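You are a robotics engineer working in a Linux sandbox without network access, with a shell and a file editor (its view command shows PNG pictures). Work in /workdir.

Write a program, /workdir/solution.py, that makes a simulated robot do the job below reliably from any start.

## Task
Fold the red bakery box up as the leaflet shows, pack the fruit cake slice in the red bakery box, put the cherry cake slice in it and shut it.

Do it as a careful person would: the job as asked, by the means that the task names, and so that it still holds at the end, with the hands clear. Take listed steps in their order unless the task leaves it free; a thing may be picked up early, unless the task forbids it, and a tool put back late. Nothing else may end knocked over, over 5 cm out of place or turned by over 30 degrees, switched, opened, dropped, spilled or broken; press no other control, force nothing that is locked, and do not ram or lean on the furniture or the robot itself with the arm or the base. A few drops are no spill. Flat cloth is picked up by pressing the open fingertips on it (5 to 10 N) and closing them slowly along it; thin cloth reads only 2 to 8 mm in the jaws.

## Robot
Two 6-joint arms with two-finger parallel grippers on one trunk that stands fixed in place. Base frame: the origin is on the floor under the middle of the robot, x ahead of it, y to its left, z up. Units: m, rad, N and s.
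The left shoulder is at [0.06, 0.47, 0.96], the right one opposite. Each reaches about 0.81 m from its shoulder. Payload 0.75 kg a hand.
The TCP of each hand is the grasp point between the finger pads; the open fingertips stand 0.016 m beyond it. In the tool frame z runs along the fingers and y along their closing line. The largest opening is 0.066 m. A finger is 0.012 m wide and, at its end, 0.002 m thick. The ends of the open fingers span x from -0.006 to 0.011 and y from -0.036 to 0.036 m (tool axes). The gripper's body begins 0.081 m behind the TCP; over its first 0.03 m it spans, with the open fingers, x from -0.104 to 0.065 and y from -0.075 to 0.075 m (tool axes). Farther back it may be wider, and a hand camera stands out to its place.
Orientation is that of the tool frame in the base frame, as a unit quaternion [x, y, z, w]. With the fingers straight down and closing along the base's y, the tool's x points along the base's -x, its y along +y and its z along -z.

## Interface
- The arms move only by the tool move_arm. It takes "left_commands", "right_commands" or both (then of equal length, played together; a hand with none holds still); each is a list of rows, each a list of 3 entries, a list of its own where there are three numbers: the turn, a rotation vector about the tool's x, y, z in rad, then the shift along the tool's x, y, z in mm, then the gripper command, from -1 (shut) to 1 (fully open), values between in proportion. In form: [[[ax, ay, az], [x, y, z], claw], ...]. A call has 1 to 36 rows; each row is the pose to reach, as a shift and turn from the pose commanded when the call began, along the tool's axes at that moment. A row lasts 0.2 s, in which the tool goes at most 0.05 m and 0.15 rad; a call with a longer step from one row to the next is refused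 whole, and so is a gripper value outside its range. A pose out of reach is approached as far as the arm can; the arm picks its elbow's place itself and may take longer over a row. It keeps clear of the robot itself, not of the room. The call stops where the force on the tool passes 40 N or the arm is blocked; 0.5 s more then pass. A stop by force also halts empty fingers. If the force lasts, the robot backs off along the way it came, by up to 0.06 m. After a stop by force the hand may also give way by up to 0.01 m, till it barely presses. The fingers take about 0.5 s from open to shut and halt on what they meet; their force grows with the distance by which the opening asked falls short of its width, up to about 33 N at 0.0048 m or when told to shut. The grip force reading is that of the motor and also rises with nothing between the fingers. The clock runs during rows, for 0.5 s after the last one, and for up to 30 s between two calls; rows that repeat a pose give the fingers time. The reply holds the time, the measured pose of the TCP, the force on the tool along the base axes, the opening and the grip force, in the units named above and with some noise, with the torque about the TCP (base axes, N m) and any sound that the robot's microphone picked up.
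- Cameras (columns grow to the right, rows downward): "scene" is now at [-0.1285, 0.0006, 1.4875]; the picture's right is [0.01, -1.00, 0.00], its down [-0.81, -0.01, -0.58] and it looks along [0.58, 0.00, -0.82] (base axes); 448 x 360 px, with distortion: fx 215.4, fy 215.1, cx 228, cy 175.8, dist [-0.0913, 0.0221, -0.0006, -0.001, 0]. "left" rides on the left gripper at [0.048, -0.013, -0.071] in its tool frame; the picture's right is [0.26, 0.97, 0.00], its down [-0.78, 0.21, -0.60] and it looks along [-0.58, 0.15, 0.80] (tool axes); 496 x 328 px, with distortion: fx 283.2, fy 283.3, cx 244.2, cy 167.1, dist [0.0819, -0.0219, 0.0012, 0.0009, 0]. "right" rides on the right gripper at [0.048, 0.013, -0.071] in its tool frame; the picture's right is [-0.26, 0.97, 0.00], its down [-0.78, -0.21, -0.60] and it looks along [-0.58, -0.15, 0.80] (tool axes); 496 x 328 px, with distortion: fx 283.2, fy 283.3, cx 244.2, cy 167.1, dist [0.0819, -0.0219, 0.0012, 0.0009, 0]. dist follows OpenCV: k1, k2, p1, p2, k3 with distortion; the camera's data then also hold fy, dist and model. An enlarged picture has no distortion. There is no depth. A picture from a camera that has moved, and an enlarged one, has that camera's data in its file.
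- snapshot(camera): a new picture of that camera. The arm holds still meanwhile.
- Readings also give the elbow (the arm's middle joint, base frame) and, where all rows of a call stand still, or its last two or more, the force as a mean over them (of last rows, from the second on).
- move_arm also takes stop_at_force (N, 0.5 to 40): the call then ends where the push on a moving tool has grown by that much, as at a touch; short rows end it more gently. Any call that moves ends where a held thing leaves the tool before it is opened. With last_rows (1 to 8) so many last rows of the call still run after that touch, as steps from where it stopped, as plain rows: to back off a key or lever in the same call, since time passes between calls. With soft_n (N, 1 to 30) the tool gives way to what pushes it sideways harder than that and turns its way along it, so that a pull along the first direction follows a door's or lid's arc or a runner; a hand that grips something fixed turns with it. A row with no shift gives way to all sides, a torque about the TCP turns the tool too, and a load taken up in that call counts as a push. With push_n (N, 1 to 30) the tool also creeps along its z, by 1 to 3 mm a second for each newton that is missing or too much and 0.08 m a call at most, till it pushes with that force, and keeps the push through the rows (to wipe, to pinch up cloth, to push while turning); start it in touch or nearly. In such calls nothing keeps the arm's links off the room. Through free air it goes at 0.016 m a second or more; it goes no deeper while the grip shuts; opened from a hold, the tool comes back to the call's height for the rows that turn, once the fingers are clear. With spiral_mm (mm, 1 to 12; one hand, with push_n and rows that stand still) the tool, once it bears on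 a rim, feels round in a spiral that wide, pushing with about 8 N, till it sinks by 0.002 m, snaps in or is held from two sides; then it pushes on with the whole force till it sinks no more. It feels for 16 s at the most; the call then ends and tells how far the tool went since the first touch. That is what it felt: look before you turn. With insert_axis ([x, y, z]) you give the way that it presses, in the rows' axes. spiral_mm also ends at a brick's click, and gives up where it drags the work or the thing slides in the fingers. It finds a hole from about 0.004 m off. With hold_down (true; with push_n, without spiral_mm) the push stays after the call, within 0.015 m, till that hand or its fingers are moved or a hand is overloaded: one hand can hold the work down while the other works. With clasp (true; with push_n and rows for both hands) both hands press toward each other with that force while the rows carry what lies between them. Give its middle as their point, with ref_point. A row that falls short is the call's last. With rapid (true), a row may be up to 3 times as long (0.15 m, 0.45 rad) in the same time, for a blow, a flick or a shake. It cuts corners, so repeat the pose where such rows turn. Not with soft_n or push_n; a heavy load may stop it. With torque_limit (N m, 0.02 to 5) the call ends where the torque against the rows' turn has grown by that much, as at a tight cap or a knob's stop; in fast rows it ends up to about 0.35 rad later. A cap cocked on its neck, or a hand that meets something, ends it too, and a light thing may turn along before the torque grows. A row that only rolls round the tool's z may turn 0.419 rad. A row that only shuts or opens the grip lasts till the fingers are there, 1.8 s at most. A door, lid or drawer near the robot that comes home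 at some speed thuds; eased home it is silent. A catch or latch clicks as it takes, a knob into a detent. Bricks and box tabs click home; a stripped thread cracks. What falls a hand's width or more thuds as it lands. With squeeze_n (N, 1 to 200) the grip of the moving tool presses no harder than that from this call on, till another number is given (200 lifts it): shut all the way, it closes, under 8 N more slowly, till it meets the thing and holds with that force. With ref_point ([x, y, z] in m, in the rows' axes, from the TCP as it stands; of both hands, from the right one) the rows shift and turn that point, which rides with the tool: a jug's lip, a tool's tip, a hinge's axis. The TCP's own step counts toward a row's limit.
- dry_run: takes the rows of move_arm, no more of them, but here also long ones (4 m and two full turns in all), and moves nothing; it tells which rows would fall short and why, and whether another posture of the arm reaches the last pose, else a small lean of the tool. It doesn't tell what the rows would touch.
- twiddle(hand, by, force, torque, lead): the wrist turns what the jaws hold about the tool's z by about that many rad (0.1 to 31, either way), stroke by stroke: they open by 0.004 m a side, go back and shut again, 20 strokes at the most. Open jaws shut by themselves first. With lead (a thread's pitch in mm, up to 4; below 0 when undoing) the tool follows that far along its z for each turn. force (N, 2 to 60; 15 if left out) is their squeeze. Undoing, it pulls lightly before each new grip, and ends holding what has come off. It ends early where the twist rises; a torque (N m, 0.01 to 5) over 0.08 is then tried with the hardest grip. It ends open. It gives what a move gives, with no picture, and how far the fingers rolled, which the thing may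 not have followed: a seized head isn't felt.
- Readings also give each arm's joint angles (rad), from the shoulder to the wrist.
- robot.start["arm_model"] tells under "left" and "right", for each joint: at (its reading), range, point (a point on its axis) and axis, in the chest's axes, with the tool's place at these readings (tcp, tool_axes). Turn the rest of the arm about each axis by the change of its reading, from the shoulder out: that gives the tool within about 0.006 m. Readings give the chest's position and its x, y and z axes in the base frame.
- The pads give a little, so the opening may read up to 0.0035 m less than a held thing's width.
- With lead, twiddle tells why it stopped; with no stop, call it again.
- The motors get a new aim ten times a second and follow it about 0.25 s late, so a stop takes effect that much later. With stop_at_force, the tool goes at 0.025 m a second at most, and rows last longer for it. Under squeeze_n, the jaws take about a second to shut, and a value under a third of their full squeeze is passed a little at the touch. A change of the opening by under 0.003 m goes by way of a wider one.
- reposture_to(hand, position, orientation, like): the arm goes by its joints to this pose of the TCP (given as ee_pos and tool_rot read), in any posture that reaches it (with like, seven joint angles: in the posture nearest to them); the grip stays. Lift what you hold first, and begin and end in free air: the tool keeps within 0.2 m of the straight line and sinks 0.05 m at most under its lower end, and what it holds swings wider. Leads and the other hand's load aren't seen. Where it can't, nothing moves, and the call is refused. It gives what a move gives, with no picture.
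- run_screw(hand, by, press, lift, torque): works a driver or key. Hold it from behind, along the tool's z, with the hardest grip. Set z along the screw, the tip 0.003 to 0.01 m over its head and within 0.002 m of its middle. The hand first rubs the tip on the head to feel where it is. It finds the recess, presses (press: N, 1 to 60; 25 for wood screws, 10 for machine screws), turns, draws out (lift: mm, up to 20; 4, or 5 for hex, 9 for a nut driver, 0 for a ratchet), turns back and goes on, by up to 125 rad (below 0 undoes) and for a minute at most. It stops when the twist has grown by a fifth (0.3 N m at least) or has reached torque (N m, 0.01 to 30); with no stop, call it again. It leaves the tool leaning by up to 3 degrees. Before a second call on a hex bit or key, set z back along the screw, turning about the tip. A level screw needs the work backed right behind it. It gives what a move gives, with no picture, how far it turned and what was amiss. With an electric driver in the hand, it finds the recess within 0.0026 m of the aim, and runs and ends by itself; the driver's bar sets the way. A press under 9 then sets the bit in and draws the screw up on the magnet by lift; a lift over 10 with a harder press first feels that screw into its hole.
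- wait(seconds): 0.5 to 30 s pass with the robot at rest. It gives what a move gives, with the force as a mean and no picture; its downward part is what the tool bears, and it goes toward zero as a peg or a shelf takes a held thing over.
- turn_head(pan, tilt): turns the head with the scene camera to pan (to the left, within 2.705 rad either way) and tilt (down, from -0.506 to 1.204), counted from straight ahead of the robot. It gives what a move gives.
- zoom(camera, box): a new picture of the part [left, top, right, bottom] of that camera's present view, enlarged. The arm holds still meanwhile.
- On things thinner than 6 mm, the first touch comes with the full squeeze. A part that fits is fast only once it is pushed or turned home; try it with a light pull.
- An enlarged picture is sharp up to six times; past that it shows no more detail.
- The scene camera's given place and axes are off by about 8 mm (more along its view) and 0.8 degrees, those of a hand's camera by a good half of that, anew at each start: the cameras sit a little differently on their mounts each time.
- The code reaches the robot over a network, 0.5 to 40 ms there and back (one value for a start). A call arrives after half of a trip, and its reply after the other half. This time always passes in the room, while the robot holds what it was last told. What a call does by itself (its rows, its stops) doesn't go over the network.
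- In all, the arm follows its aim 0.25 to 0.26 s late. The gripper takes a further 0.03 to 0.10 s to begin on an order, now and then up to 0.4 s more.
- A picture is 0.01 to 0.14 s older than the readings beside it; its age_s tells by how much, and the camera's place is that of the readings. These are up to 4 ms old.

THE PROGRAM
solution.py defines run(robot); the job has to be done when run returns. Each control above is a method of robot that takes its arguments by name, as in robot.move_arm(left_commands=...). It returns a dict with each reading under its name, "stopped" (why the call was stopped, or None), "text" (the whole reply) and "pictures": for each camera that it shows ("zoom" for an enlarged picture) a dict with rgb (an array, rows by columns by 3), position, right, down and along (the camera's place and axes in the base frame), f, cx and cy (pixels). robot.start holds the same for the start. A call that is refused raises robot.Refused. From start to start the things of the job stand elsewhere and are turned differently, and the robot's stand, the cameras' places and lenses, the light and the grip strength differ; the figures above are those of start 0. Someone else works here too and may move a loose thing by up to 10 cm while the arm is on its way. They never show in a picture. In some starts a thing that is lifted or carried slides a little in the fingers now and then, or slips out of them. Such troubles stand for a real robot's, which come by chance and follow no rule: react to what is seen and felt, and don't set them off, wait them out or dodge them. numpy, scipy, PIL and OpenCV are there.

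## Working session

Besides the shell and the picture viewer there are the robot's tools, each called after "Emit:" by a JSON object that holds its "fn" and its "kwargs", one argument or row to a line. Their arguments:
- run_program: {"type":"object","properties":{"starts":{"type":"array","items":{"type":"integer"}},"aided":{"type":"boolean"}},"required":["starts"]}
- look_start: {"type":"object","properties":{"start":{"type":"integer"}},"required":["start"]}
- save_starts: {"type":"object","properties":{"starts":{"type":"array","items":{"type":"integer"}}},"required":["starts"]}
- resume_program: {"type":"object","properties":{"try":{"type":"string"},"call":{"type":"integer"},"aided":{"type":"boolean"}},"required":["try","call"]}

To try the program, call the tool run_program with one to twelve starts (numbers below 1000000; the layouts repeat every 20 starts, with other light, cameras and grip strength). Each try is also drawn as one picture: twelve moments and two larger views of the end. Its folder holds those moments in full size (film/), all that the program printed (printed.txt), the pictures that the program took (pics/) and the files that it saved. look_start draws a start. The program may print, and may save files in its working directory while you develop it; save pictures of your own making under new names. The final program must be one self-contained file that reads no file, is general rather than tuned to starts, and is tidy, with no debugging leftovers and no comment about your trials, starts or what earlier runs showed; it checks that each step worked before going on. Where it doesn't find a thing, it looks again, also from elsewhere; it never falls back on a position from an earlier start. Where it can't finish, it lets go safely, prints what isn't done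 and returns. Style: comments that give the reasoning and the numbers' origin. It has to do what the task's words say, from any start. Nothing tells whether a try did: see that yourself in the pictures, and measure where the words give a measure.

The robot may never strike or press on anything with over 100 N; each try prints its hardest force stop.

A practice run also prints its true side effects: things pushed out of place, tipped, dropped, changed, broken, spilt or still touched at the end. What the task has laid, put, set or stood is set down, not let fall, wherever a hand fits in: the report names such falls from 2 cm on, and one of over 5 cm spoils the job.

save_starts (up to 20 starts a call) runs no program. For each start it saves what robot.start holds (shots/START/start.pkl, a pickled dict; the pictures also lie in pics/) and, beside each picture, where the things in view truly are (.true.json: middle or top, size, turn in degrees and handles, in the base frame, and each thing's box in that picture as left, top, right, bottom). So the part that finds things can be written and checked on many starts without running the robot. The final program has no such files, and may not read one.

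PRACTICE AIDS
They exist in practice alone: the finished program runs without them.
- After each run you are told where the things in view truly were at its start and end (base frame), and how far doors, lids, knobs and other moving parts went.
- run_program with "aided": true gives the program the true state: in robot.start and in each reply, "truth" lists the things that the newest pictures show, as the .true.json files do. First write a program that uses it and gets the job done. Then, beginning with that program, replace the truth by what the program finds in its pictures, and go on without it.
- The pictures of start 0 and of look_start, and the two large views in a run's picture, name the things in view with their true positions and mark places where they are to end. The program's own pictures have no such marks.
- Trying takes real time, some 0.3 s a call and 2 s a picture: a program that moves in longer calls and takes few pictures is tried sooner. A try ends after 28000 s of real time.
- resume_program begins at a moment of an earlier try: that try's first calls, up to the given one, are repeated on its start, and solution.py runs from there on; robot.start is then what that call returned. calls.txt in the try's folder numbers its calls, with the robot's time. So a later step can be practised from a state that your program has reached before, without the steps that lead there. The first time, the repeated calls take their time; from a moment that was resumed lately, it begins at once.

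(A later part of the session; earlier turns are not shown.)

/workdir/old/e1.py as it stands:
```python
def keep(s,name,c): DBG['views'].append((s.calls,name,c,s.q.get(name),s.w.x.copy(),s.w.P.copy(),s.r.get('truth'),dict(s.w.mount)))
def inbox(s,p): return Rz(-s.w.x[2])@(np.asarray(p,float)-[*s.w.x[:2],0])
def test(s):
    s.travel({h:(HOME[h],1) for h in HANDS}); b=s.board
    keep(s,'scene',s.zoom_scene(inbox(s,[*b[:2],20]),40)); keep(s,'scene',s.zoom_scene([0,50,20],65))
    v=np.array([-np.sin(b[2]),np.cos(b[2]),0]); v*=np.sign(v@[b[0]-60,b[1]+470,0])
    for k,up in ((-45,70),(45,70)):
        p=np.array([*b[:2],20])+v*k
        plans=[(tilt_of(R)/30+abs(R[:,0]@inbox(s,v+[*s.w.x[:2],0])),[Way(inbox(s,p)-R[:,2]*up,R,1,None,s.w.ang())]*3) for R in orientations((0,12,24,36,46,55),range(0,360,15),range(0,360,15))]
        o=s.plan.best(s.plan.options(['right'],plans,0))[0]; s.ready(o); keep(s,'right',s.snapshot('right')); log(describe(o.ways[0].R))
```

```bash
cd /workdir; ls; ls dev; wc -l src/*.py; cat dev/e1.py
```

```text
__pycache__
dev
old
pics
runs
shots
solution.py
src
start0
base.py
build.sh
core.py
debug.py
e1.py
e2.py
ed.py
fake.py
fold.py
hooks.py
last.sh
lay.py
meas.py
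model.py
mont.py
off.py
offl.py
plan.py
res.py
resume.py
see.py
setup.py
shape.py
steps.py
sysid.py
   252 src/a_arms.py
   165 src/b_card.py
   341 src/c_vision.py
   147 src/d_world.py
   210 src/e_planner.py
   241 src/f_rig.py
   336 src/g_paths.py
   697 src/h_job.py
  2389 total
LIMIT=1500
def pry_paths(angles,name,span,leans,press):
    xy,d=map(np.array,FREE_EDGE[name]); touch=('table',)+family('front' if name=='inner' else name)
    for along,slant,flip in product((0,-18,18),(0,-8,8,-16,16),(1,-1)):
        pin=np.r_[xy+d[:2]*span+np.abs(d[1::-1])*along,CARD]
        def way(lean,width,up=0.,push=0.):
            ahead=d*np.cos(rad(lean))+UP*np.sin(rad(lean))
            R=tool_frame(d*np.sin(rad(lean))-UP*np.cos(rad(lean)),ahead*flip)@ry(rad(slant))
            return Way(pin-ahead*width/2+UP*(up+5*abs(R[2,0])),R,claw_for(width),angles,touch,-UP*push)
        yield abs(slant)/10+abs(along)/50,[way(6,65,60),way(6,65,12)]+[way(l,65,0,press) for l in (7,6,5,4,3,2,1,0,2)]+[way(l,span,0,press)._replace(claw=-1) for l in leans]+[way(leans[-1],65,3),way(leans[-1],65,50)]
def pry(s,name,span,leans,press,squeeze):
    angles=s.world.angles(); o=s.prepare_alone(lambda:pry_paths(angles,name,span,leans,press),name if name in SIDES else 'front'); h=o.hand
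    def note(tag):
        s.snapshot('scene'); t=true_angles(); B=DBG['truth']['red bakery box']; p,R=s.tips(h); ax=s.world.box()[0]@R[:,0]
        log(tag,*[f'{t[n]:.1f}' for n in ((name,) if name in SIDES else ('front','top','inner'))],p.round(1),f"T{ax@s.reply[h+'_torque']:.2f}",np.round(s.reply[h+'_ft_force']),f'w{s.width(h):.1f}',(np.array(B['centre'][:2])*1000).round(),B['tilt'])
    s.look(h); s.do(o,1,2); s.look(h)
    for i,l in enumerate((7,6,5,4,3,2,1,0,2),2): s.do(o,i,i+1); note(l)
    s.grip(h,-1,squeeze_n=squeeze); note('grip')
    for i,l in enumerate(leans,11):
        s.do(o,i,i+1); note(l)
        if s.width(h)<span-14 and name in SIDES: break
    s.wait(2); s.grip(h,1,squeeze_n=200); s.do(o,-2,None); s.measure((name,) if name in SIDES else ('front','roll'),angles)
def test(s):
    steps(s,last='finding')
    pry(s,'sideL',59,(-2,-6,-10,-15,-22,-30),20,12)
    snap(s)
    pry(s,'inner',61,(-2,-6,-10,-15,-22,-30),20,12)
```

```bash
cd /workdir; cat src/g_paths.py
```

```text
# --------------------------------------------------------------------------------------------- the hands' paths

# Each function yields (cost, waypoints) for the ways in which one hand could do a thing. Creased card springs back
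# to about 0.6 of its bend beyond the first 12 degrees, so a panel that is to stand upright is bent to about 140.

def upright_tool(flip, lean=0., slant=0.):
    """Fingers down and closing along y, leaning towards +y and slanting about their closing line."""
    return rx(rad(lean)) @ tool_frame(-UP, [0, flip, 0]) @ ry(rad(slant * flip))


def touching(angles, name, x, y, R):
    """The place of the tips at which the shut fingers just touch a panel's outer face."""
    Q, t = frames(angles)[name]
    points = SHUT_FINGERS @ (Q.T @ R).T + [x, y, 0]
    depths = points[outside(RIMS[name], points) < 0, 2]
    return Q @ [x, y, -CARD / 2 - (depths.max() if len(depths) else 0)] + t


def pushing(angles, name, xy, R, off=0., away=0., touch=()):
    """Shut fingers on a panel's outer face, or `off` it and `away` along the tool."""
    return Way(touching(angles, name, *xy, R) - inward(angles, name) * off - R[:, 2] * away, R, -1, angles,
               (name,) + touch)


def standing_walls(angles):
    return tuple(name for name in SIDES if angles[name] > 70) + (('front',) if angles['inner'] > 80 else ())


def wall_grips(angles, walls):
    """Three waypoints: over a standing wall, astride it, and shut on it at half its height."""
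    for name, along, slant, flip in product(walls, (0, -12, 12, -25, 25, -50, 50), range(-50, 51, 10), (1, -1)):
        if name == 'front':
            R, p, touch = upright_tool(flip, 0, slant), np.array([along, -70.6, 29]), FRONT_WALL
            above = p + UP * 55
        else:
            R, touch = tool_frame(-UP, [flip, 0, 0]) @ ry(rad(slant)), (name,)
            p = np.array([PANELS[name].hinge[0], along, 27])
            above = p - R[:, 2] * 65
        yield .1 + abs(slant) / 40 + abs(along) / 150, [
            Way(at, R, claw, angles, touch) for at, claw in ((above, claw_for(36)), (p, claw_for(36)), (p, -1))]


FLOOR_SPOTS = [(.2 * (abs(x) + abs(y)) / 36, (x, y)) for x, y in product((0, -36, 36), repeat=2)]


def hold_paths(spots, states, walls=()):
    """The box slides at a touch, so one hand holds it: by pressing on its floor, or by a wall."""
    for R, (cost, xy) in product(orientations(), spots):
        p = np.array([*xy, CARD - (SHUT_FINGERS @ R[2]).min()])
        yield cost + tilt_of(R) / 40, ([Way(p - R[:, 2] * away, R, -1, states[0], ('table',)) for away in (70, 12)]
                                       + [Way(p, R, -1, angles, ('table',)) for angles in states])
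    for cost, ways in wall_grips(states[0], walls):
        yield cost, ways + [ways[2]._replace(angles=angles) for angles in states[1:]]


def move_paths(angles, goal):
    """The box is led by a standing wall. While it is flat a fingertip slides it, without turning it."""
    walls = standing_walls(angles)

    def along(way, t):
        return way._replace(p=placed(way.p, goal * t), R=rz(goal[2] * t) @ way.R, carried=goal * t)

    for cost, ways in wall_grips(angles, walls) if walls else hold_paths([(0, (0, 30)), (.2, (0, 0))], [angles]):
        yield cost, ways + [along(ways[2], t) for t in (.33, .67, 1)] + [along(way, 1) for way in ways[1::-1]]


def survey_paths(angles, spot):
    """Poses from which a hand's camera looks at a spot of the flat box."""
    for R, distance in product(orientations((0, 15, 30, 45)), (230, 320)):
        ray = R @ unit([-.46, 0, .89])  # the part of the camera's view that the fingers leave free
        if ray[2] < -.55:
            p = np.array([*spot, 0]) - ray * distance - R @ [45, 0, -87]
            yield tilt_of(R) / 30 + 4 * max(0, ray[2] + .75) + (distance - 230) / 90, [Way(p, R, 1, angles)] * 2


# The free edge by which a flat panel is lifted, and the direction from there to its crease.
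FREE_EDGE = {'sideR': ((127.8, 0), (-1, 0, 0)), 'sideL': ((-127.8, 0), (1, 0, 0)), 'inner': ((0, -181.2), (0, 1, 0))}


def lift_paths(angles, name, rise, sweep):
    """No finger gets under flat card, but a rubber pad pressed against the cut edge carries it up by friction.

    The jaws are open, with the rear finger's pad at the edge. `rise` holds the states while the pad carries it.
    In `sweep` the fingertip has got behind the panel and bends it: state, depth behind the edge, opening, and
    the share of the extra lean that makes room for the other hand."""
    xy, d = map(np.array, FREE_EDGE[name])
    touch = ('table',) + family('front' if name == 'inner' else name)
    for along, slant, flip in product((0, -18, 18, -42, 42), (0, -8, 8, -16, 16), (1, -1)):
        for more_lean, more_slant in ((0, 0), (12, 0), (24, 0)) + ((0, 14), (14, 14)) * (slant != 0):
            def way(state, depth=0., width=50., share=0., back=0., up=0., floor=False):
                lean = rad(8 + more_lean * share)  # lifts the leading finger off the card
                ahead = d * np.cos(lean) + UP * np.sin(lean)
                R = tool_frame(d * np.sin(lean) - UP * np.cos(lean), ahead * flip)
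                R = R @ ry(rad(slant + np.sign(slant) * more_slant * share))
                depth -= 3 * (name == 'inner' and abs(along) > 24)  # the tabs stand out
                p = on_panel(state, name, *(xy + d[:2] * depth + np.abs(d[1::-1]) * along), -CARD / 2)
                p = p * [1, 1, not floor] + ahead * width / 2 - d * back + UP * (up + 5 * abs(R[2, 0]))
                return Way(p, R, claw_for(width), state, touch)

            yield abs(slant) / 10 + abs(along) / 50 + (more_lean + more_slant) / 40, (
                [way(angles, back=back, up=up, floor=True) for back, up in ((8, 60), (7, 10), (4, 0), (0, 0))]
                + [way(state) for state in rise] + [way(*step) for step in sweep]
                + [way(*sweep[-1], back=8), way(*sweep[-1], back=10, up=45)])


def ear_paths(angles, name):
    """A fingertip pushes an upright ear round, far past square, and comes back with it."""
    xy = np.sign(PANELS[name].outline[1]) * [108, 109]
    states, rest = between_states(angles, bent(angles, **{name: 138}), 7), bent(angles, **{name: 70})
    for R in orientations((0, 12, 22, 30, 37, 44)):
        first, last = [inward(state, name) @ R[:, 2] for state in (states[0], states[-1])]
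        if first > -.8 and last > -.45:
            yield 2 * max(0, .2 - last) + tilt_of(R) / 40, (
                [pushing(angles, name, xy, R, 18, 60), pushing(angles, name, xy, R, 16)]
                + [pushing(state, name, xy, R) for state in states]
                + [pushing(rest, name, xy, R, 8), pushing(rest, name, xy, R, 12, 55)])


def roll_paths(angles):
    """One finger rolls the inner layer over and down. The other one backs the front wall from outside, but only
    at the end: a pad that bears on the wall sticks there, and keeps the hand from sinking."""
    roll, front = angle_of(angles, 'roll'), angles['front']
    for x, slant, flip in product((-35, 35), range(-30, 31, 10), (1, -1)):
        def way(front, roll, lean, width=None, back=0., up=0., push=0., gap=0.):
            state, R = bent(angles, front=front, roll=roll), upright_tool(flip, lean, slant)
            ahead, leading = R[:, 1] * flip, on_panel(state, 'inner', x, -175, -CARD / 2) + [0, -back, up]
            width = (leading[1] + 75.5 + gap) / ahead[1] if width is None else width
            return Way(leading - ahead * width / 2, R, claw_for(width), state, ('table',) + FRONT_WALL, -UP * push)

        yield 1.2 + abs(slant) / 30, [
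            way(front, roll, 20, 64, 22, 50), way(front, roll, 20, 64, *((18, 0) if front + roll < 120 else (0, 18))),
            way(80, roll + 8, 20, 64, 1), way(90, max(65, roll + 14), 20, 64, push=2),
            way(90, max(100, roll + 20), 20, 60, push=5), way(90, 125, 20, push=7, gap=7),
            way(90, 145, 20, push=7, gap=4), way(90, 160, 19, push=6, gap=1), way(90, 180, -6, push=6),
            way(90, 180, 0, 30, -10), way(90, 180, 0, 30, -10, 55)]


def tip_paths(angles):
    """The lid is too heavy for a pad's friction. So the empty tray is tipped over on to it, the table bends the
    back crease, and the lid comes up as the tray is set down again."""
    crease, rest = np.array([0, 74, CARD / 2]), bent(angles, back=36)
    for cost, ways in wall_grips(angles, ('front',)):
        held = ways[2]
        tipped = [held._replace(p=crease + rx(-rad(t)) @ (held.p - crease), R=rx(-rad(t)) @ held.R, angles=FLAT,
                                force=-UP * min(8, t / 3)) for t in np.linspace(0, 97, 7)[1:]]
        seated = [held._replace(R=rx(rad(t)) @ held.R, angles=rest, force=-UP * 10) for t in (0, 8, 8)]
        yield cost, ways + tipped + tipped[-2::-1] + seated + [way._replace(angles=rest) for way in ways[::-1]]


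def lean_paths(angles):
    """A fingertip leans the lid forward from behind, which sets it steeper and starts its own crease."""
    steps = ((52, 4), (65, 12), (72, 25), (78, 37), (83, 47), (72, 40), (56, 28), (42, 19))
    states = [angles] + [bent(angles, back=back, lid=max(lid, angles['lid'])) for back, lid in steps]
    for R, x in product(orientations((30, 40, 50), range(225, 316, 15)), (0, -20, 20)):
        def way(state, *clear):
            return pushing(state, 'flap', (x, 270), R, *clear, touch=('lid',))

        yield abs(tilt_of(R) - 42) / 30 + abs(R[0, 2]) + abs(x) / 50, (
            [way(angles, 14, 55), way(angles, 12)] + [way(state) for state in states]
            + [way(states[-1], 12), way(states[-1], 16, 55)])


def pinch_paths(name, xy, states, slants, width):
    """The jaws take a panel of the lid from beyond the lid's end, and turn with it through these states."""
    for slant, flip in product(slants, (1, -1)):
        grip = tool_frame(rz(rad(slant)) @ [0, -1, 0], UP * flip)

        def way(state, claw, away=0.):
            R = frames(state)[name][0] @ grip
            return Way(on_panel(state, name, *xy) - R[:, 2] * away, R, claw, state, (name, 'lid'))

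        yield abs(slant) / 40, ([way(states[0], claw_for(width), away) for away in (65, 0)]
                                + [way(state, -1) for state in states]
                                + [way(states[-1], claw_for(width), away) for away in (0, 50)])


def twist_paths(angles, wing):
    """The wrist's roll gives a pinched wing its first bend."""
    side = np.sign(PANELS[wing].hinge[0])
    for extra, back in ((-1.5, angles['back']), (-.7, 80)):
        states = between_states(angles, bent(angles, back=back, **{wing: 112}), 6)
        states += between_states(states[-1], bent(angles, **{wing: 56}), 3)[1:]
        for cost, ways in pinch_paths(wing, (101 * side, 232), states, -side * np.arange(10, 41, 5), 30):
            yield cost + extra, ways


def clamp_paths(angles, wing):
    """The jaws squeeze a wing flat against the lid, after which it rests a little past square and clears the wall."""
    out = np.array([np.sign(PANELS[wing].hinge[0]), 0, 0])
    for flip, (extra, steeper) in product((1, -1), ((-1.5, 8), (-.7, 35))):
        def way(state, tilt=0., width=None, off=0., away=0.):
            # The pads stand astride the crease, on the two outer faces, 28 mm from it.
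            half, F = rad(180 - state[wing]) / 2, frames(state)['lid'][0]
            c, s = np.cos(half), np.sin(half)
            R = rx(-rad(tilt)) @ tool_frame(-F[:, 1], F @ (UP * c + out * s) * flip)
            p = on_panel(state, 'lid', 72 * out[0], 233) + F @ (UP * s - out * c) * (28 * c - CARD / 2 * s - 5 - off)
            return Way(p - R[:, 2] * away, R, claw_for(56 * s + CARD * c if width is None else width), state,
                       (wing, 'lid') + ('flap',) * (off == 0))

        def at(angle):
            return bent(angles, back=min(88, angles['back'] + steeper), **{wing: angle})

        rest = bent(angles, **{wing: 96})
        yield extra, [way(angles, 10, 64, 32, 50), way(angles, 10, 64, 32), way(angles, 10, 64),
                      way(at(angles[wing]), 10), way(at(100), 7), way(at(125), 3), way(at(150)), way(at(172), 0, 0),
                      way(at(140), 2), way(at(105), 7, 50), way(rest, 7, 62, 30), way(rest, 7, 62, 30, 60)]


def flap_paths(angles):
    """The pinched flap is stood up while the lid leans back.

    The lid has no catch. The flap is creased only lightly, so that its spring wedges it behind the front wall."""
    bend, rest = bent(angles, back=18, lid=6, flap=106), bent(angles, back=30, lid=10, flap=52)
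    states = between_states(angles, bend, 6) + between_states(bend, rest, 3)[1:]
    for x in (0, -15, 15):
        for cost, ways in pinch_paths('flap', (x, 291), states, (0, -10, 10, -20, 20), 36):
            yield cost + abs(x) / 60, ways


# The slices lie side by side along y, 12 mm apart: that leaves room for a finger on either side of each, and for
# the wings. They are carried no higher than it takes to pass over the 54 mm walls.
SLICE_PLACE, CARRY_HEIGHT = {'fruit': (30., 2.), 'cherry': (-30., 2.)}, 68.


def grasps(angles, kind, pose, z):
    """Ways to take a slice across its width and lift it, and the tool's slant and height on the slice."""
    for lean, slant, flip in product((0, -6, 6, -12, 12), (0, -12, 12, -22, 22, -30, 30), (1, -1)):
        R, height, touch = rz(pose[2]) @ upright_tool(flip, lean, slant), 8 + abs(lean) / 6, (kind, 'board', 'floor')
        p = np.array([*pose[:2], z + height])
        ways = [Way(p - R[:, 2] * 70, R, 1, angles), Way(p, R, 1, angles, touch + SIDES),
                Way(p, R, -1, angles, touch), Way(p + UP * 28, R, -1, angles, touch)]
        yield abs(lean) / 10 + abs(slant) / 40, ways, upright_tool(flip, 0, slant), height


def pack_paths(angles, kind, pose, z):
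    """A slice is taken at `pose` (in the box frame), carried over the wall and set down in its place."""
    for (cost, ways, grip, height), turn in product(grasps(angles, kind, pose, z), (90, -90)):
        R = rz(rad(turn)) @ grip
        over, down = [np.array([*SLICE_PLACE[kind], level + height]) for level in (CARRY_HEIGHT, CARD - 2)]
        # Farther out than 165 mm, the half diagonals of box and slice, the slice passes the box at any height.
        share = min(1, 165 / norm(pose[:2]))
        near = np.r_[pose[:2] * share, over[2]]
        halfway = blend(ways[3], (over, R), 1 - share)[1]
        touch, free = SIDES + ('fruit', 'cherry'), claw_for(SLICE[1] + 7)
        yield cost, ways + [Way(near, halfway, -1, angles), Way(over, R, -1, angles), Way(down, R, -1, angles, touch),
                            Way(down + UP * 2, R, free, angles, touch), Way(over + UP * 10, R, free, angles)]


def drag_paths(angles, kind, pose, z, away, distance):
    """A slice beyond the reach of an upright hand is drawn nearer by a fingertip that rests on its middle."""
    for tilt, swing, flip, upright in product(range(10, 50, 3), (0, -15, 15, -30, 30), (1, -1), (0, 12, 24)):
        ahead = rz(rad(swing)) @ away

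        def way(share, up=0., push=0.):
            t = rad(max(0, tilt - upright * share))
            R = tool_frame(ahead * np.sin(t) - UP * np.cos(t), np.cross(UP, ahead) * flip)
            corner = SHUT_FINGERS[np.argmin(SHUT_FINGERS @ R[2])] * [1, 0, 1]
            p = np.array([*pose[:2], z + SLICE[2] + up]) - away * (3 + distance * share) - R @ corner
            return Way(p, R, -1, angles, (kind, 'board'), -UP * push)

        yield tilt / 50 + abs(swing) / 100 + upright / 80, (
            [way(0, 45), way(0, 5)] + [way(share, 0, 6) for share in (0, .5, 1)] + [way(1, 45)])


def stand_states(angles):
    """The states while the lid is pushed upright by its flap, waypoint for waypoint."""
    steps = ((52, 13, 3), (64, 19, 6), (72, 25, 8)) + ((78, 32, 9),) * 4
    return [angles] * 3 + [bent(angles, back=max(back, angles['back']), lid=max(lid, angles['lid']),
                                flap=angles['flap'] + flap) for back, lid, flap in steps]


def stand_paths(states):
    for R, x in product(orientations((30, 40, 48), range(210, 316, 15)), (-30, 0, 30)):
        yield abs(tilt_of(R) - 40) / 30 + abs(R[0, 2]) / 2 + abs(x) / 100, [
            pushing(state, 'flap', (x, 288), R, *clear, touch=('lid',))
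            for state, clear in zip(states, [(18, 55), (16, 0)] + [()] * 8)]


def steady_paths(states):
    """The jaws hold the front wall till the lid stands, and lean out from under the flap as they leave."""
    steps = ([(0, 36, -70.6, 88, 0), (0, 36, -70.6, 33, 0)] + [(0, 0, -70.6, 33, 8)] * 5
             + [(8, 40, -68, 35, 0), (32, 44, -70, 55, 0), (36, 44, -108, 100, 0)])
    for x, slant, flip, keep in product((0, -12, 12), range(-30, 31, 10), (1, -1), (0, 1)):
        yield abs(slant) / 40 + abs(x) / 60, [
            Way(np.array([x, y, z]), upright_tool(flip, lean, slant * (keep or not lean)), claw_for(width), state,
                FRONT_WALL, -UP * push) for (lean, width, y, z, push), state in zip(steps, states)]


# Back, lid and flap, and the push on the flap. Its tip has to be inside the front wall when the lid is at 72.
TUCK = ((86, 36, 75, 1), (88, 48, 88, 3), (88, 58, 100, 4), (88, 66, 108, 4), (88, 72, 106, 3), (88, 78, 104, 2))


def press_ways(angles, x, R):
    """Shut fingers press the lid home, near its front edge."""
    shut, p = bent(angles, back=90, lid=90, flap=90), np.array([x, -42, 54 - (SHUT_FINGERS @ R[2]).min()])
    return [Way(p + UP * up, R, -1, state, ('lid', 'flap'), -UP * push)
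            for up, state, push in ((52, angles, 0), (28, angles, 0), (0, shut, 7), (0, shut, 7), (55, shut, 0))]


def press_paths(angles):
    for R in orientations((0, 12, 24, 36)):
        yield tilt_of(R) / 40, press_ways(angles, 0, R)


def tuck_paths(angles):
    """With the jaws astride the flap's crease, the front finger presses the flap in while the rear one brings the
    lid down."""
    states = [bent(angles, back=back, lid=lid, flap=flap) for back, lid, flap, _ in TUCK]
    for x, slant, lean, flip in product((-25, 0, 25), range(-30, 31, 10), (18, 26), (1, -1)):
        R = upright_tool(flip, lean, slant)

        def way(state, push=0., up=0., off=0.):
            p = on_panel(state, 'flap', x, 288, -CARD / 2 - 1 - off) + R[:, 1] * flip * 16 + UP * up
            return Way(p, R, claw_for(32), state, ('flap', 'lid') + FRONT_WALL, inward(state, 'flap') * push)

        yield abs(slant) / 40 + abs(x) / 60, (
            [way(angles, 0, 45), way(angles, 0, 14), way(angles, 1), way(angles, 1)]
            + [way(state, step[3]) for state, step in zip(states, TUCK)]
            + [way(states[-1], 0, 4, 9), way(states[-1], 0, 40, 9)] + press_ways(states[-1], x, R))


def backstop_paths(states):
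    """Shut fingers stand behind the back wall, or the tuck would push the box away."""
    for R in orientations((15, 25, 35), range(225, 316, 15)):
        fingers = SHUT_FINGERS @ R.T
        y = 75.5 - fingers[fingers[:, 2] < 26, 1].min()

        def way(state, off=0., up=0., push=0.):
            p = np.array([0, y + off + 51 * np.cos(rad(state['back'])), 28 + up])
            return Way(p, R, -1, state, ('back', 'lid'), np.array([0, -push, 0]))

        yield abs(tilt_of(R) - 25) / 30 + abs(R[0, 2]), (
            [way(states[0], 30, 50)] * 3 + [way(states[3], 8)] + [way(state, push=2) for state in states[4:9]]
            + [way(state, 2) for state in states[9:-1]] + [way(states[-1], 25, 60)])
```

```bash
cd /workdir; sed -n 1,380p src/h_job.py
```

```text
# ------------------------------------------------------------------------------------------------------ the job

# Places (x, y, degrees) where both arms reach the box well for each kind of step; the search begins there.
GOOD_PLACE = {'sideR': (395, 125, 25), 'sideL': (405, 100, 18), 'front': (380, 100, 4), 'lid': (370, 80, 0),
              'pack': (360, 30, 0)}
TABLE_VIEW = ((200, -520), (860, 640), 4.)  # all of the table that an arm could reach, and the scale to draw it at


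class Job(Rig):

    def __init__(self, robot):
        super().__init__(robot)
        self.holder = self.worker = self.board = None  # the options that the hands are at; the board's pose
        self.sprung = {}  # the angle that a side, held upright in the jaws, will spring back to
        self.slices = {}  # the pose and the height of the ground of each slice that has been seen
        self.done = set()  # steps that leave nothing to be measured later

    # Finding things

    def begin(self):
        """Finds the flat box and the room, and learns each arm's errors from two views of the box."""
        for hand in HANDS:
            self.calibrate(hand, self.robot.start['pictures'][hand])
        picture = self.robot.start['pictures']['scene']
        for pan in (None, 0, .35, -.35):
            if pan:
                self.take(self.robot.turn_head(pan=pan, tilt=.95))
            if pan is not None:
                picture = self.snapshot('scene')
                self.scene = {k: v for k, v in picture.items() if k != 'rgb'}
            view = TopView(self.world.camera('scene', picture), *TABLE_VIEW)
            self.world.x[BOX], seen, belied = view.find_box(FLAT, np.r_[view.xy.mean((0, 1)), 0], 180)
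            if pan is None:
                self.see_room(picture)
                self.park()
            elif seen > .5 and belied < .15:
                break
        else:
            raise Stuck('the flat box is not in view')
        self.look('scene')
        for first, spots in ((True, ((20, 90), (0, -70))), (False, ((60, -20), (-60, -30)))):
            options = [self.planner.options([h], survey_paths(FLAT, spot), 0) for h, spot in zip(HANDS, spots)]
            try:
                options = self.planner.pair(*options, together=True, least=40)[1]
            except Stuck:
                options = [self.planner.best(options[0] or options[1])]
            self.ready(*options, parked=set(HANDS) - {o.hand for o in options})
            self.check_box()
            for option in options:
                name, shot, q = self.picture(option.hand)
                if first:
                    self.calibrate(name, shot)
                self.world.fit(name, shot, q, 15)
        self.look('scene')
        self.see_room(picture)
        self.done.add('begin')

    def park(self):
        self.ready(parked=HANDS)

    def see_room(self, picture):
        view, blocks = TopView(self.world.camera('scene', picture), *TABLE_VIEW), self.planner.blocks
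        known = view.cover(card_polygons(self.world.angles()), self.world.pose)
        board, seen, _ = view.find_board()
        if seen > .4:
            self.board = board
            blocks['board'] = Block(footprint(BOARD, board), BOARD[2] + SLICE[2] * (not self.slices), 0)
            known |= view.cover([cuboid((*BOARD[:2], 30))], board)
        self.planner.table = view.find_table(known)
        leaflet = view.find_leaflet(known)
        if leaflet is not None:
            blocks['leaflet'] = Block(leaflet, 300, .25)  # a card on a stand that leans back by 14 degrees

    def find_box(self, span=24, sure=False):
        """Looks for the box near its place; gives how far off it was. `sure` leaves it unless that place is belied."""
        world, picture = self.world, self.picture('scene', 85)
        pose, angles = world.pose, world.angles()
        view = TopView(world.camera(*picture), pose[:2] - 360, pose[:2] + 420, 2.5)
        found, seen, belied = view.find_box(angles, pose, span)
        change = pose_change(relative(pose, found))
        if sure and (~view.red & ~view.dark)[view.cover(card_polygons(angles), pose)].mean() < belied + .06:
            return 0.
        if change > 8 and seen > .2:
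            world.x[BOX] = found
            world.box_may_have_moved(6)
            self.goal.clear()
        world.fit(*picture)
        return change

    def check_box(self):
        if self.find_box(sure=True) > 15:
            raise Displaced('the box has been moved')

    def clear_view(self, panels, states):
        """A scene picture of these panels in any of these states. A hand that hides them is taken away."""
        points = np.vstack([outline(state)[edges_of(panels)] for state in states])
        for option in (self.worker, self.holder, None):
            picture = self.picture('scene')
            at = project(self.world.camera_in_box(*picture), points)
            if sample(robot_mask(picture[1]['rgb']), at[None], 0).mean() < .15:
                break
            if option is not self.worker:
                self.let_go()
            self.ready(parked=[option.hand] if option else HANDS)
        return picture

    def measure(self, creases, expected, loose=False):
        """Measures the creases that a step has bent. `loose` says that no hand held the box meanwhile."""
        if self.sprung:
            self.let_go()
        world, before = self.world, self.world.angles()
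        # Any panel that stands may have been nudged.
        world.P[ANGLES, ANGLES] += np.diag([4. * (before[name] > 20) for name in CREASES])
        world.box_may_have_moved(4)
        world.expect({n: a for n, a in expected.items() if a != before[n]}, 5)
        pictures = [self.picture(self.worker.hand)] if self.worker else []
        pictures.insert(0, self.clear_view(moved_by(creases), (before, expected)))
        if loose:
            self.find_box()
        world.fit(*pictures[0], 20, moved_by(creases))
        best = best_angles([world.camera_in_box(*picture) for picture in pictures], before, expected, creases)
        world.expect({n: best[n] for c in creases for n in (('top', 'inner') if c == 'roll' else (c,))}, 4)
        if 'lock' in self.done:
            best = best_angles([world.camera_in_box(*pictures[0])], best, best, ('front', 'roll'))
            if best['front'] < 68:
                self.done ^= {'lock', 'lock lost'}
                world.expect({name: best[name] for name in ('front', 'top', 'inner')}, 4)
                world.expect(dict.fromkeys(SIDES + FRONT_EARS, 82), 5)
        for picture in pictures:
            world.fit(*picture, 12)

    def in_box(self, pose):
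        return relative(self.world.pose, pose)

    def find_slice(self, kind, near):
        """Looks for a slice near a place, then on all of the table, then from a hand's camera."""
        world = self.world
        for source in ('near', 'all', 'right', 'left'):
            if source in HANDS:
                try:
                    paths = survey_paths(world.angles(), self.in_box(np.r_[near, 0])[:2])
                    self.ready(self.planner.best(self.planner.options([source], paths, 0)), parked=[OTHER[source]])
                except Stuck:
                    continue
                camera = world.camera(source, self.snapshot(source), self.q[source])
            else:
                camera = world.camera('scene', self.zoom(near, 50 if source == 'near' else 130))
            view = TopView(camera, *(TABLE_VIEW[:2] if source == 'all' else (near - 160, near + 160)), 2.5, 25)
            evidence, pose, z = view.cake(kind) * (outside(self.planner.table, view.xy) < 20), np.r_[near, 0], BOARD[2]
            for span, step in ((90, 10), (6, 3)):
                pose, seen, belied = view.search(evidence, [cuboid(SLICE, z)], pose, span, step)
                z = self.ground(pose)
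            if seen > .4 and belied < .35:
                self.slices[kind] = fit_slice(camera, pose, z)[0], z
                self.planner.blocks[kind] = Block(footprint(SLICE, self.slices[kind][0]), z + SLICE[2], 0)
                return self.slices[kind]
        raise Stuck(f'the {kind} cake slice is not in view')

    def ground(self, pose):
        if self.board is not None and outside(footprint(BOARD, self.board), pose) < 0:
            return BOARD[2]
        return CARD * (outside(RIMS['floor'], self.in_box(pose)) < 0)

    # Holding and moving the box

    def bear(self, option, press):
        """Presses on the box's floor till the reading shows it; gives the force that had to be asked for."""
        hand, asked = option.hand, press
        for _ in range(3):
            self.follow({hand: [option.ways[2]._replace(force=-UP * asked)]})
            missing = press - self.borne(hand)
            if missing < 3:
                break
            asked += min(1.2 * missing, 10)
        self.touched(hand, CARD)
        return asked

    def feel(self, hand, way, z):
        """Lowers the fingertips in small steps from where they should touch something at height z, till they do."""
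        free = self.borne(hand)
        for depth in 1.8 * np.arange(1, 6):
            self.follow({hand: [way._replace(p=way.p - UP * depth, force=ZERO)]}, 5)
            if self.borne(hand) > max(free, 3) + 3:
                break
        self.touched(hand, z, opening(way.claw))

    def brace(self, force):
        """The holding hand leans against a push that is to come."""
        hand = self.holder.hand
        q = self.aim[hand] - self.give(hand, self.aim[hand], self.force[hand])
        self.play({hand: [(q, self.claw[hand], self.force[hand] * UP + force)]})

    def let_go(self):
        holder, self.holder = self.holder, None
        if holder:
            self.follow({holder.hand: holder.ways[2::-1]})
        self.world.expect(self.sprung, 3)
        self.sprung = {}

    def move_box(self, option):
        hand, ways, world = option.hand, option.ways, self.world
        self.let_go()
        self.ready(option, parked=[OTHER[hand]])
        self.check_box()
        self.look(hand)
        self.do(option, 1, 2)
        slid, force = ways[2].touch[0] == 'table', ZERO
        if slid:
            force = -UP * self.bear(option, 15) + unit(ways[5].p - ways[2].p) * 5
        else:
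            self.grip(hand, -1)
        p0, R0 = self.tips(hand)
        self.follow({hand: [way._replace(force=force) for way in ways[3:6]]}, 12, .08)
        p1, R1 = self.tips(hand)
        self.do(option, 6, None)
        turn = 0 if slid else rotvec(R1 @ R0.T)[2]
        world.x[BOX] += np.r_[(rz(world.pose[2]) @ (p1 - rz(turn) @ p0))[:2], turn]
        world.box_may_have_moved(8)
        self.goal.clear()
        self.find_box()
        self.look(hand)

    def places(self, good_place, rim):
        """Places with room for the box and a free way to them, those near the good one first."""
        planner, here, angles = self.planner, self.world.pose, self.world.angles()
        now, tried = outline(angles)[::2], []
        least = min(5, planner.room(here, now) - 3)
        turns = rad(np.arange(-20, 61, 6)) if standing_walls(angles) else [here[2]]
        grid = np.array(list(product(range(310, 480, 10), range(0, 240, 10), turns)))
        for pose in grid[np.argsort(pose_change(grid - [*good_place[:2], rad(good_place[2])]))]:
            if (all(pose_change(pose - other) > 24 for other in tried) and planner.room(pose, rim) > 10
                    and all(planner.room(here + (pose - here) * t, now) > least for t in (.2, .4, .6, .8))):
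                tried.append(pose)
                yield pose

    def arrange(self, choose, states, good_place, good=3.):
        """choose() gives a cost and the hands' options. Where these are poor, the box is moved to a better place."""
        world, planner, rim = self.world, self.planner, np.vstack([outline(state)[::2] for state in states])

        def rate(pose):
            kept, world.x[BOX] = world.pose, pose
            try:
                return choose()
            except Stuck:
                return np.inf, None
            finally:
                world.x[BOX] = kept

        for moves in range(4):
            here = world.pose
            cost, options = rate(here)
            cost = cost if planner.room(here, rim) > 3 else np.inf
            if cost < good + moves:
                return options
            least, lead = cost - .7, None
            for pose in islice(self.places(GOOD_PLACE[good_place], rim), 12):
                there = rate(pose)[0]
                if there < least:
                    paths = move_paths(world.angles(), relative(here, pose))
                    try:
                        lead = planner.best(planner.options(HANDS, paths, .5))
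                    except Stuck:
                        continue
                    least = there
                    if least < good - .3:
                        break
            if lead is None:
                break
            self.move_box(lead)
        options = rate(world.pose)[1]
        if options is None:
            raise Stuck('there is no place for the box at which the hands reach it')
        return options

    def prepare(self, paths, good_place, press=15., spots=FLOOR_SPOTS, walls=None, good=3., upto=None):
        """Chooses a working hand and a holding one, holds the box and brings the worker to its first waypoint."""
        planner, paths, here = self.planner, list(paths), self.world.pose
        states = [way.angles for way in paths[0][1][:upto]]
        states = [states[0], states[len(states) // 2], states[-3], states[-1]]
        if walls is None:  # a pull on a side wall can spring the lock, while jaws on the front wall keep it shut
            walls = ('front',) if 'lock' in self.done else standing_walls(states[0])
        if 'fruit' in self.done:
            spots = ()
        paths, holds = Paths(paths), Paths(hold_paths(spots, states, walls))

        def choose():
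            workers, old = planner.options(HANDS, paths), self.holder
            holders = planner.options({OTHER[option.hand] for option in workers}, holds, 0)
            if old and np.array_equal(self.world.pose, here) and (
                    old.ways[2].touch[0] in walls or any(norm(old.ways[2].p[:2] - xy) < 1 for _, xy in spots)):
                staying = old.ways[:2] + [old.ways[2]._replace(angles=state) for state in states]
                holders = planner.options([old.hand], [(-1., staying)], 0) + holders
            return planner.pair(workers, holders, upto=upto)

        worker, holder = self.arrange(choose, states, good_place, good)
        self.worker = worker
        if self.holder and holder.ways[1] is self.holder.ways[1]:
            self.ready(worker)
        else:
            self.let_go()
            self.ready(worker, holder)
            self.check_box()
            self.look(worker.hand, holder.hand)
            self.do(holder, 1, 2)
            self.holder = holder
            if holder.ways[2].touch[0] == 'table':
                self.bear(holder, press)
            else:
                self.grip(holder.hand, -1)
                self.follow({holder.hand: [holder.ways[2]._replace(force=-UP * 8)]})
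                self.sprung = {name: self.world.angles()[name] for name in SIDES if name in holder.ways[2].touch}
                self.world.expect(dict.fromkeys(self.sprung, 90), 2)
            self.world.box_may_have_moved(3)
        self.look(worker.hand)
        return worker

    def prepare_alone(self, make_paths, good_place, good=3.):
        """The same for one hand, with the other parked. The paths may depend on where the box is."""
        def choose():
            option = self.planner.best(self.planner.options(HANDS, make_paths(), .5))
            return option.cost, option

        worker = self.worker = self.arrange(choose, [self.world.angles()], good_place, good)
        self.let_go()
        self.ready(worker, parked=[OTHER[worker.hand]])
        self.check_box()
        return worker

    # Folding

    def lift(self, name, rise, sweep, good_place, walls=None):
        """Lifts a flat panel by its edge and bends it; False if the pad has plainly lost the edge."""
        angles, d = self.world.angles(), np.array(FREE_EDGE[name][1], float)
        spots = [(cost + abs(y) / 60, d[:2] * x + d[1::-1] * y)
                 for cost, x in ((.4, 55), (0, 30), (0, 0), (.1, -30)) for y in (0, 30, -30)]
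        option = self.prepare(lift_paths(angles, name, rise, sweep), good_place, 17, spots, walls)
        hand, ways, risen = option.hand, option.ways, 4 + len(rise)
        # The crease resists most at about 12 degrees, where a pad that is pressed on with under 8 N loses the edge.
        press = min(11 + 2 * len(self.planner.failed), 15) if angles[name] < 8 else 3
        self.brace(-d * 4)
        self.do(option, 1, 2)
        self.look(hand)
        claw, free_width = ways[2].claw, self.width(hand)
        self.feel(hand, ways[2], 0)  # the rear fingertip finds the table, just outside the edge
        start, slide = self.q[hand], d * ((ways[3].p - self.tips(hand)[0]) @ d + 4)
        for steps in [((.5, 0), (1, .3), (1, .7), (1, 1), (1, 1))] + [((1, 1), (1, 1))] * 2:
            self.creep(hand, start, [(slide * way, d * press * part, claw) for way, part in steps], 1)
            if self.width(hand) > free_width + .7:  # the push on the edge shows as a slight spreading of the jaws
                break
            slide = slide + d * 2.5
        self.creep(hand, start, [(slide + way.p - ways[3].p, d * press, claw) for way in ways[4:risen]], -1)
        self.brace(ZERO)
        if name in SIDES and angles[name] < 15 and self.width(hand) < free_width + .3:
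            self.follow({hand: [ways[0]._replace(p=self.tips(hand)[0] + UP * 30)]})
            return False
        self.do(option, risen, risen + 5)
        self.wait(6)  # a crease takes some seconds to set
        self.do(option, risen + 5, None)
        return True

    def raise_side(self, name):
        angles = self.world.angles()
        rise = [bent(angles, **{name: a}) for a in (9, 19, 30, 42) if a > angles[name]] or [angles]
        sweep = [(bent(angles, **{name: a}), *rest) for a, *rest in (
            (60, 10, 48, .3), (80, 16, 42, .6), (100, 16, 36, .8), (125, 14, 30, 1), (156, 12, 30, 1),
            (120, 14, 30, 1), (98, 16, 36, 1), (80, 16, 40, 1))]
        lifted = self.lift(name, rise, sweep, name, walls=())
        self.measure((name,), bent(angles, **{name: 86 if lifted else angles[name]}))

    def fold_ear(self, name):
        angles, side, locked = self.world.angles(), PANELS[name].parent, 'lock' in self.done
        if locked:
            option = self.prepare(ear_paths(angles, name), 'lid')
        else:  # a side that isn't held upright gives way first, and then the ear digs into the floor
            option = self.prepare(ear_paths(bent(angles, **{side: 90}), name), 'front', spots=(), walls=(side,))
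        self.do(option, 1, 2)
        self.do(option, 2, -2)
        self.wait(5)
        self.follow({option.hand: option.ways[5:-3][::-1] + option.ways[-2:]})
        self.measure((name,) if locked else (side, name), bent(angles, **{name: 79}))
```

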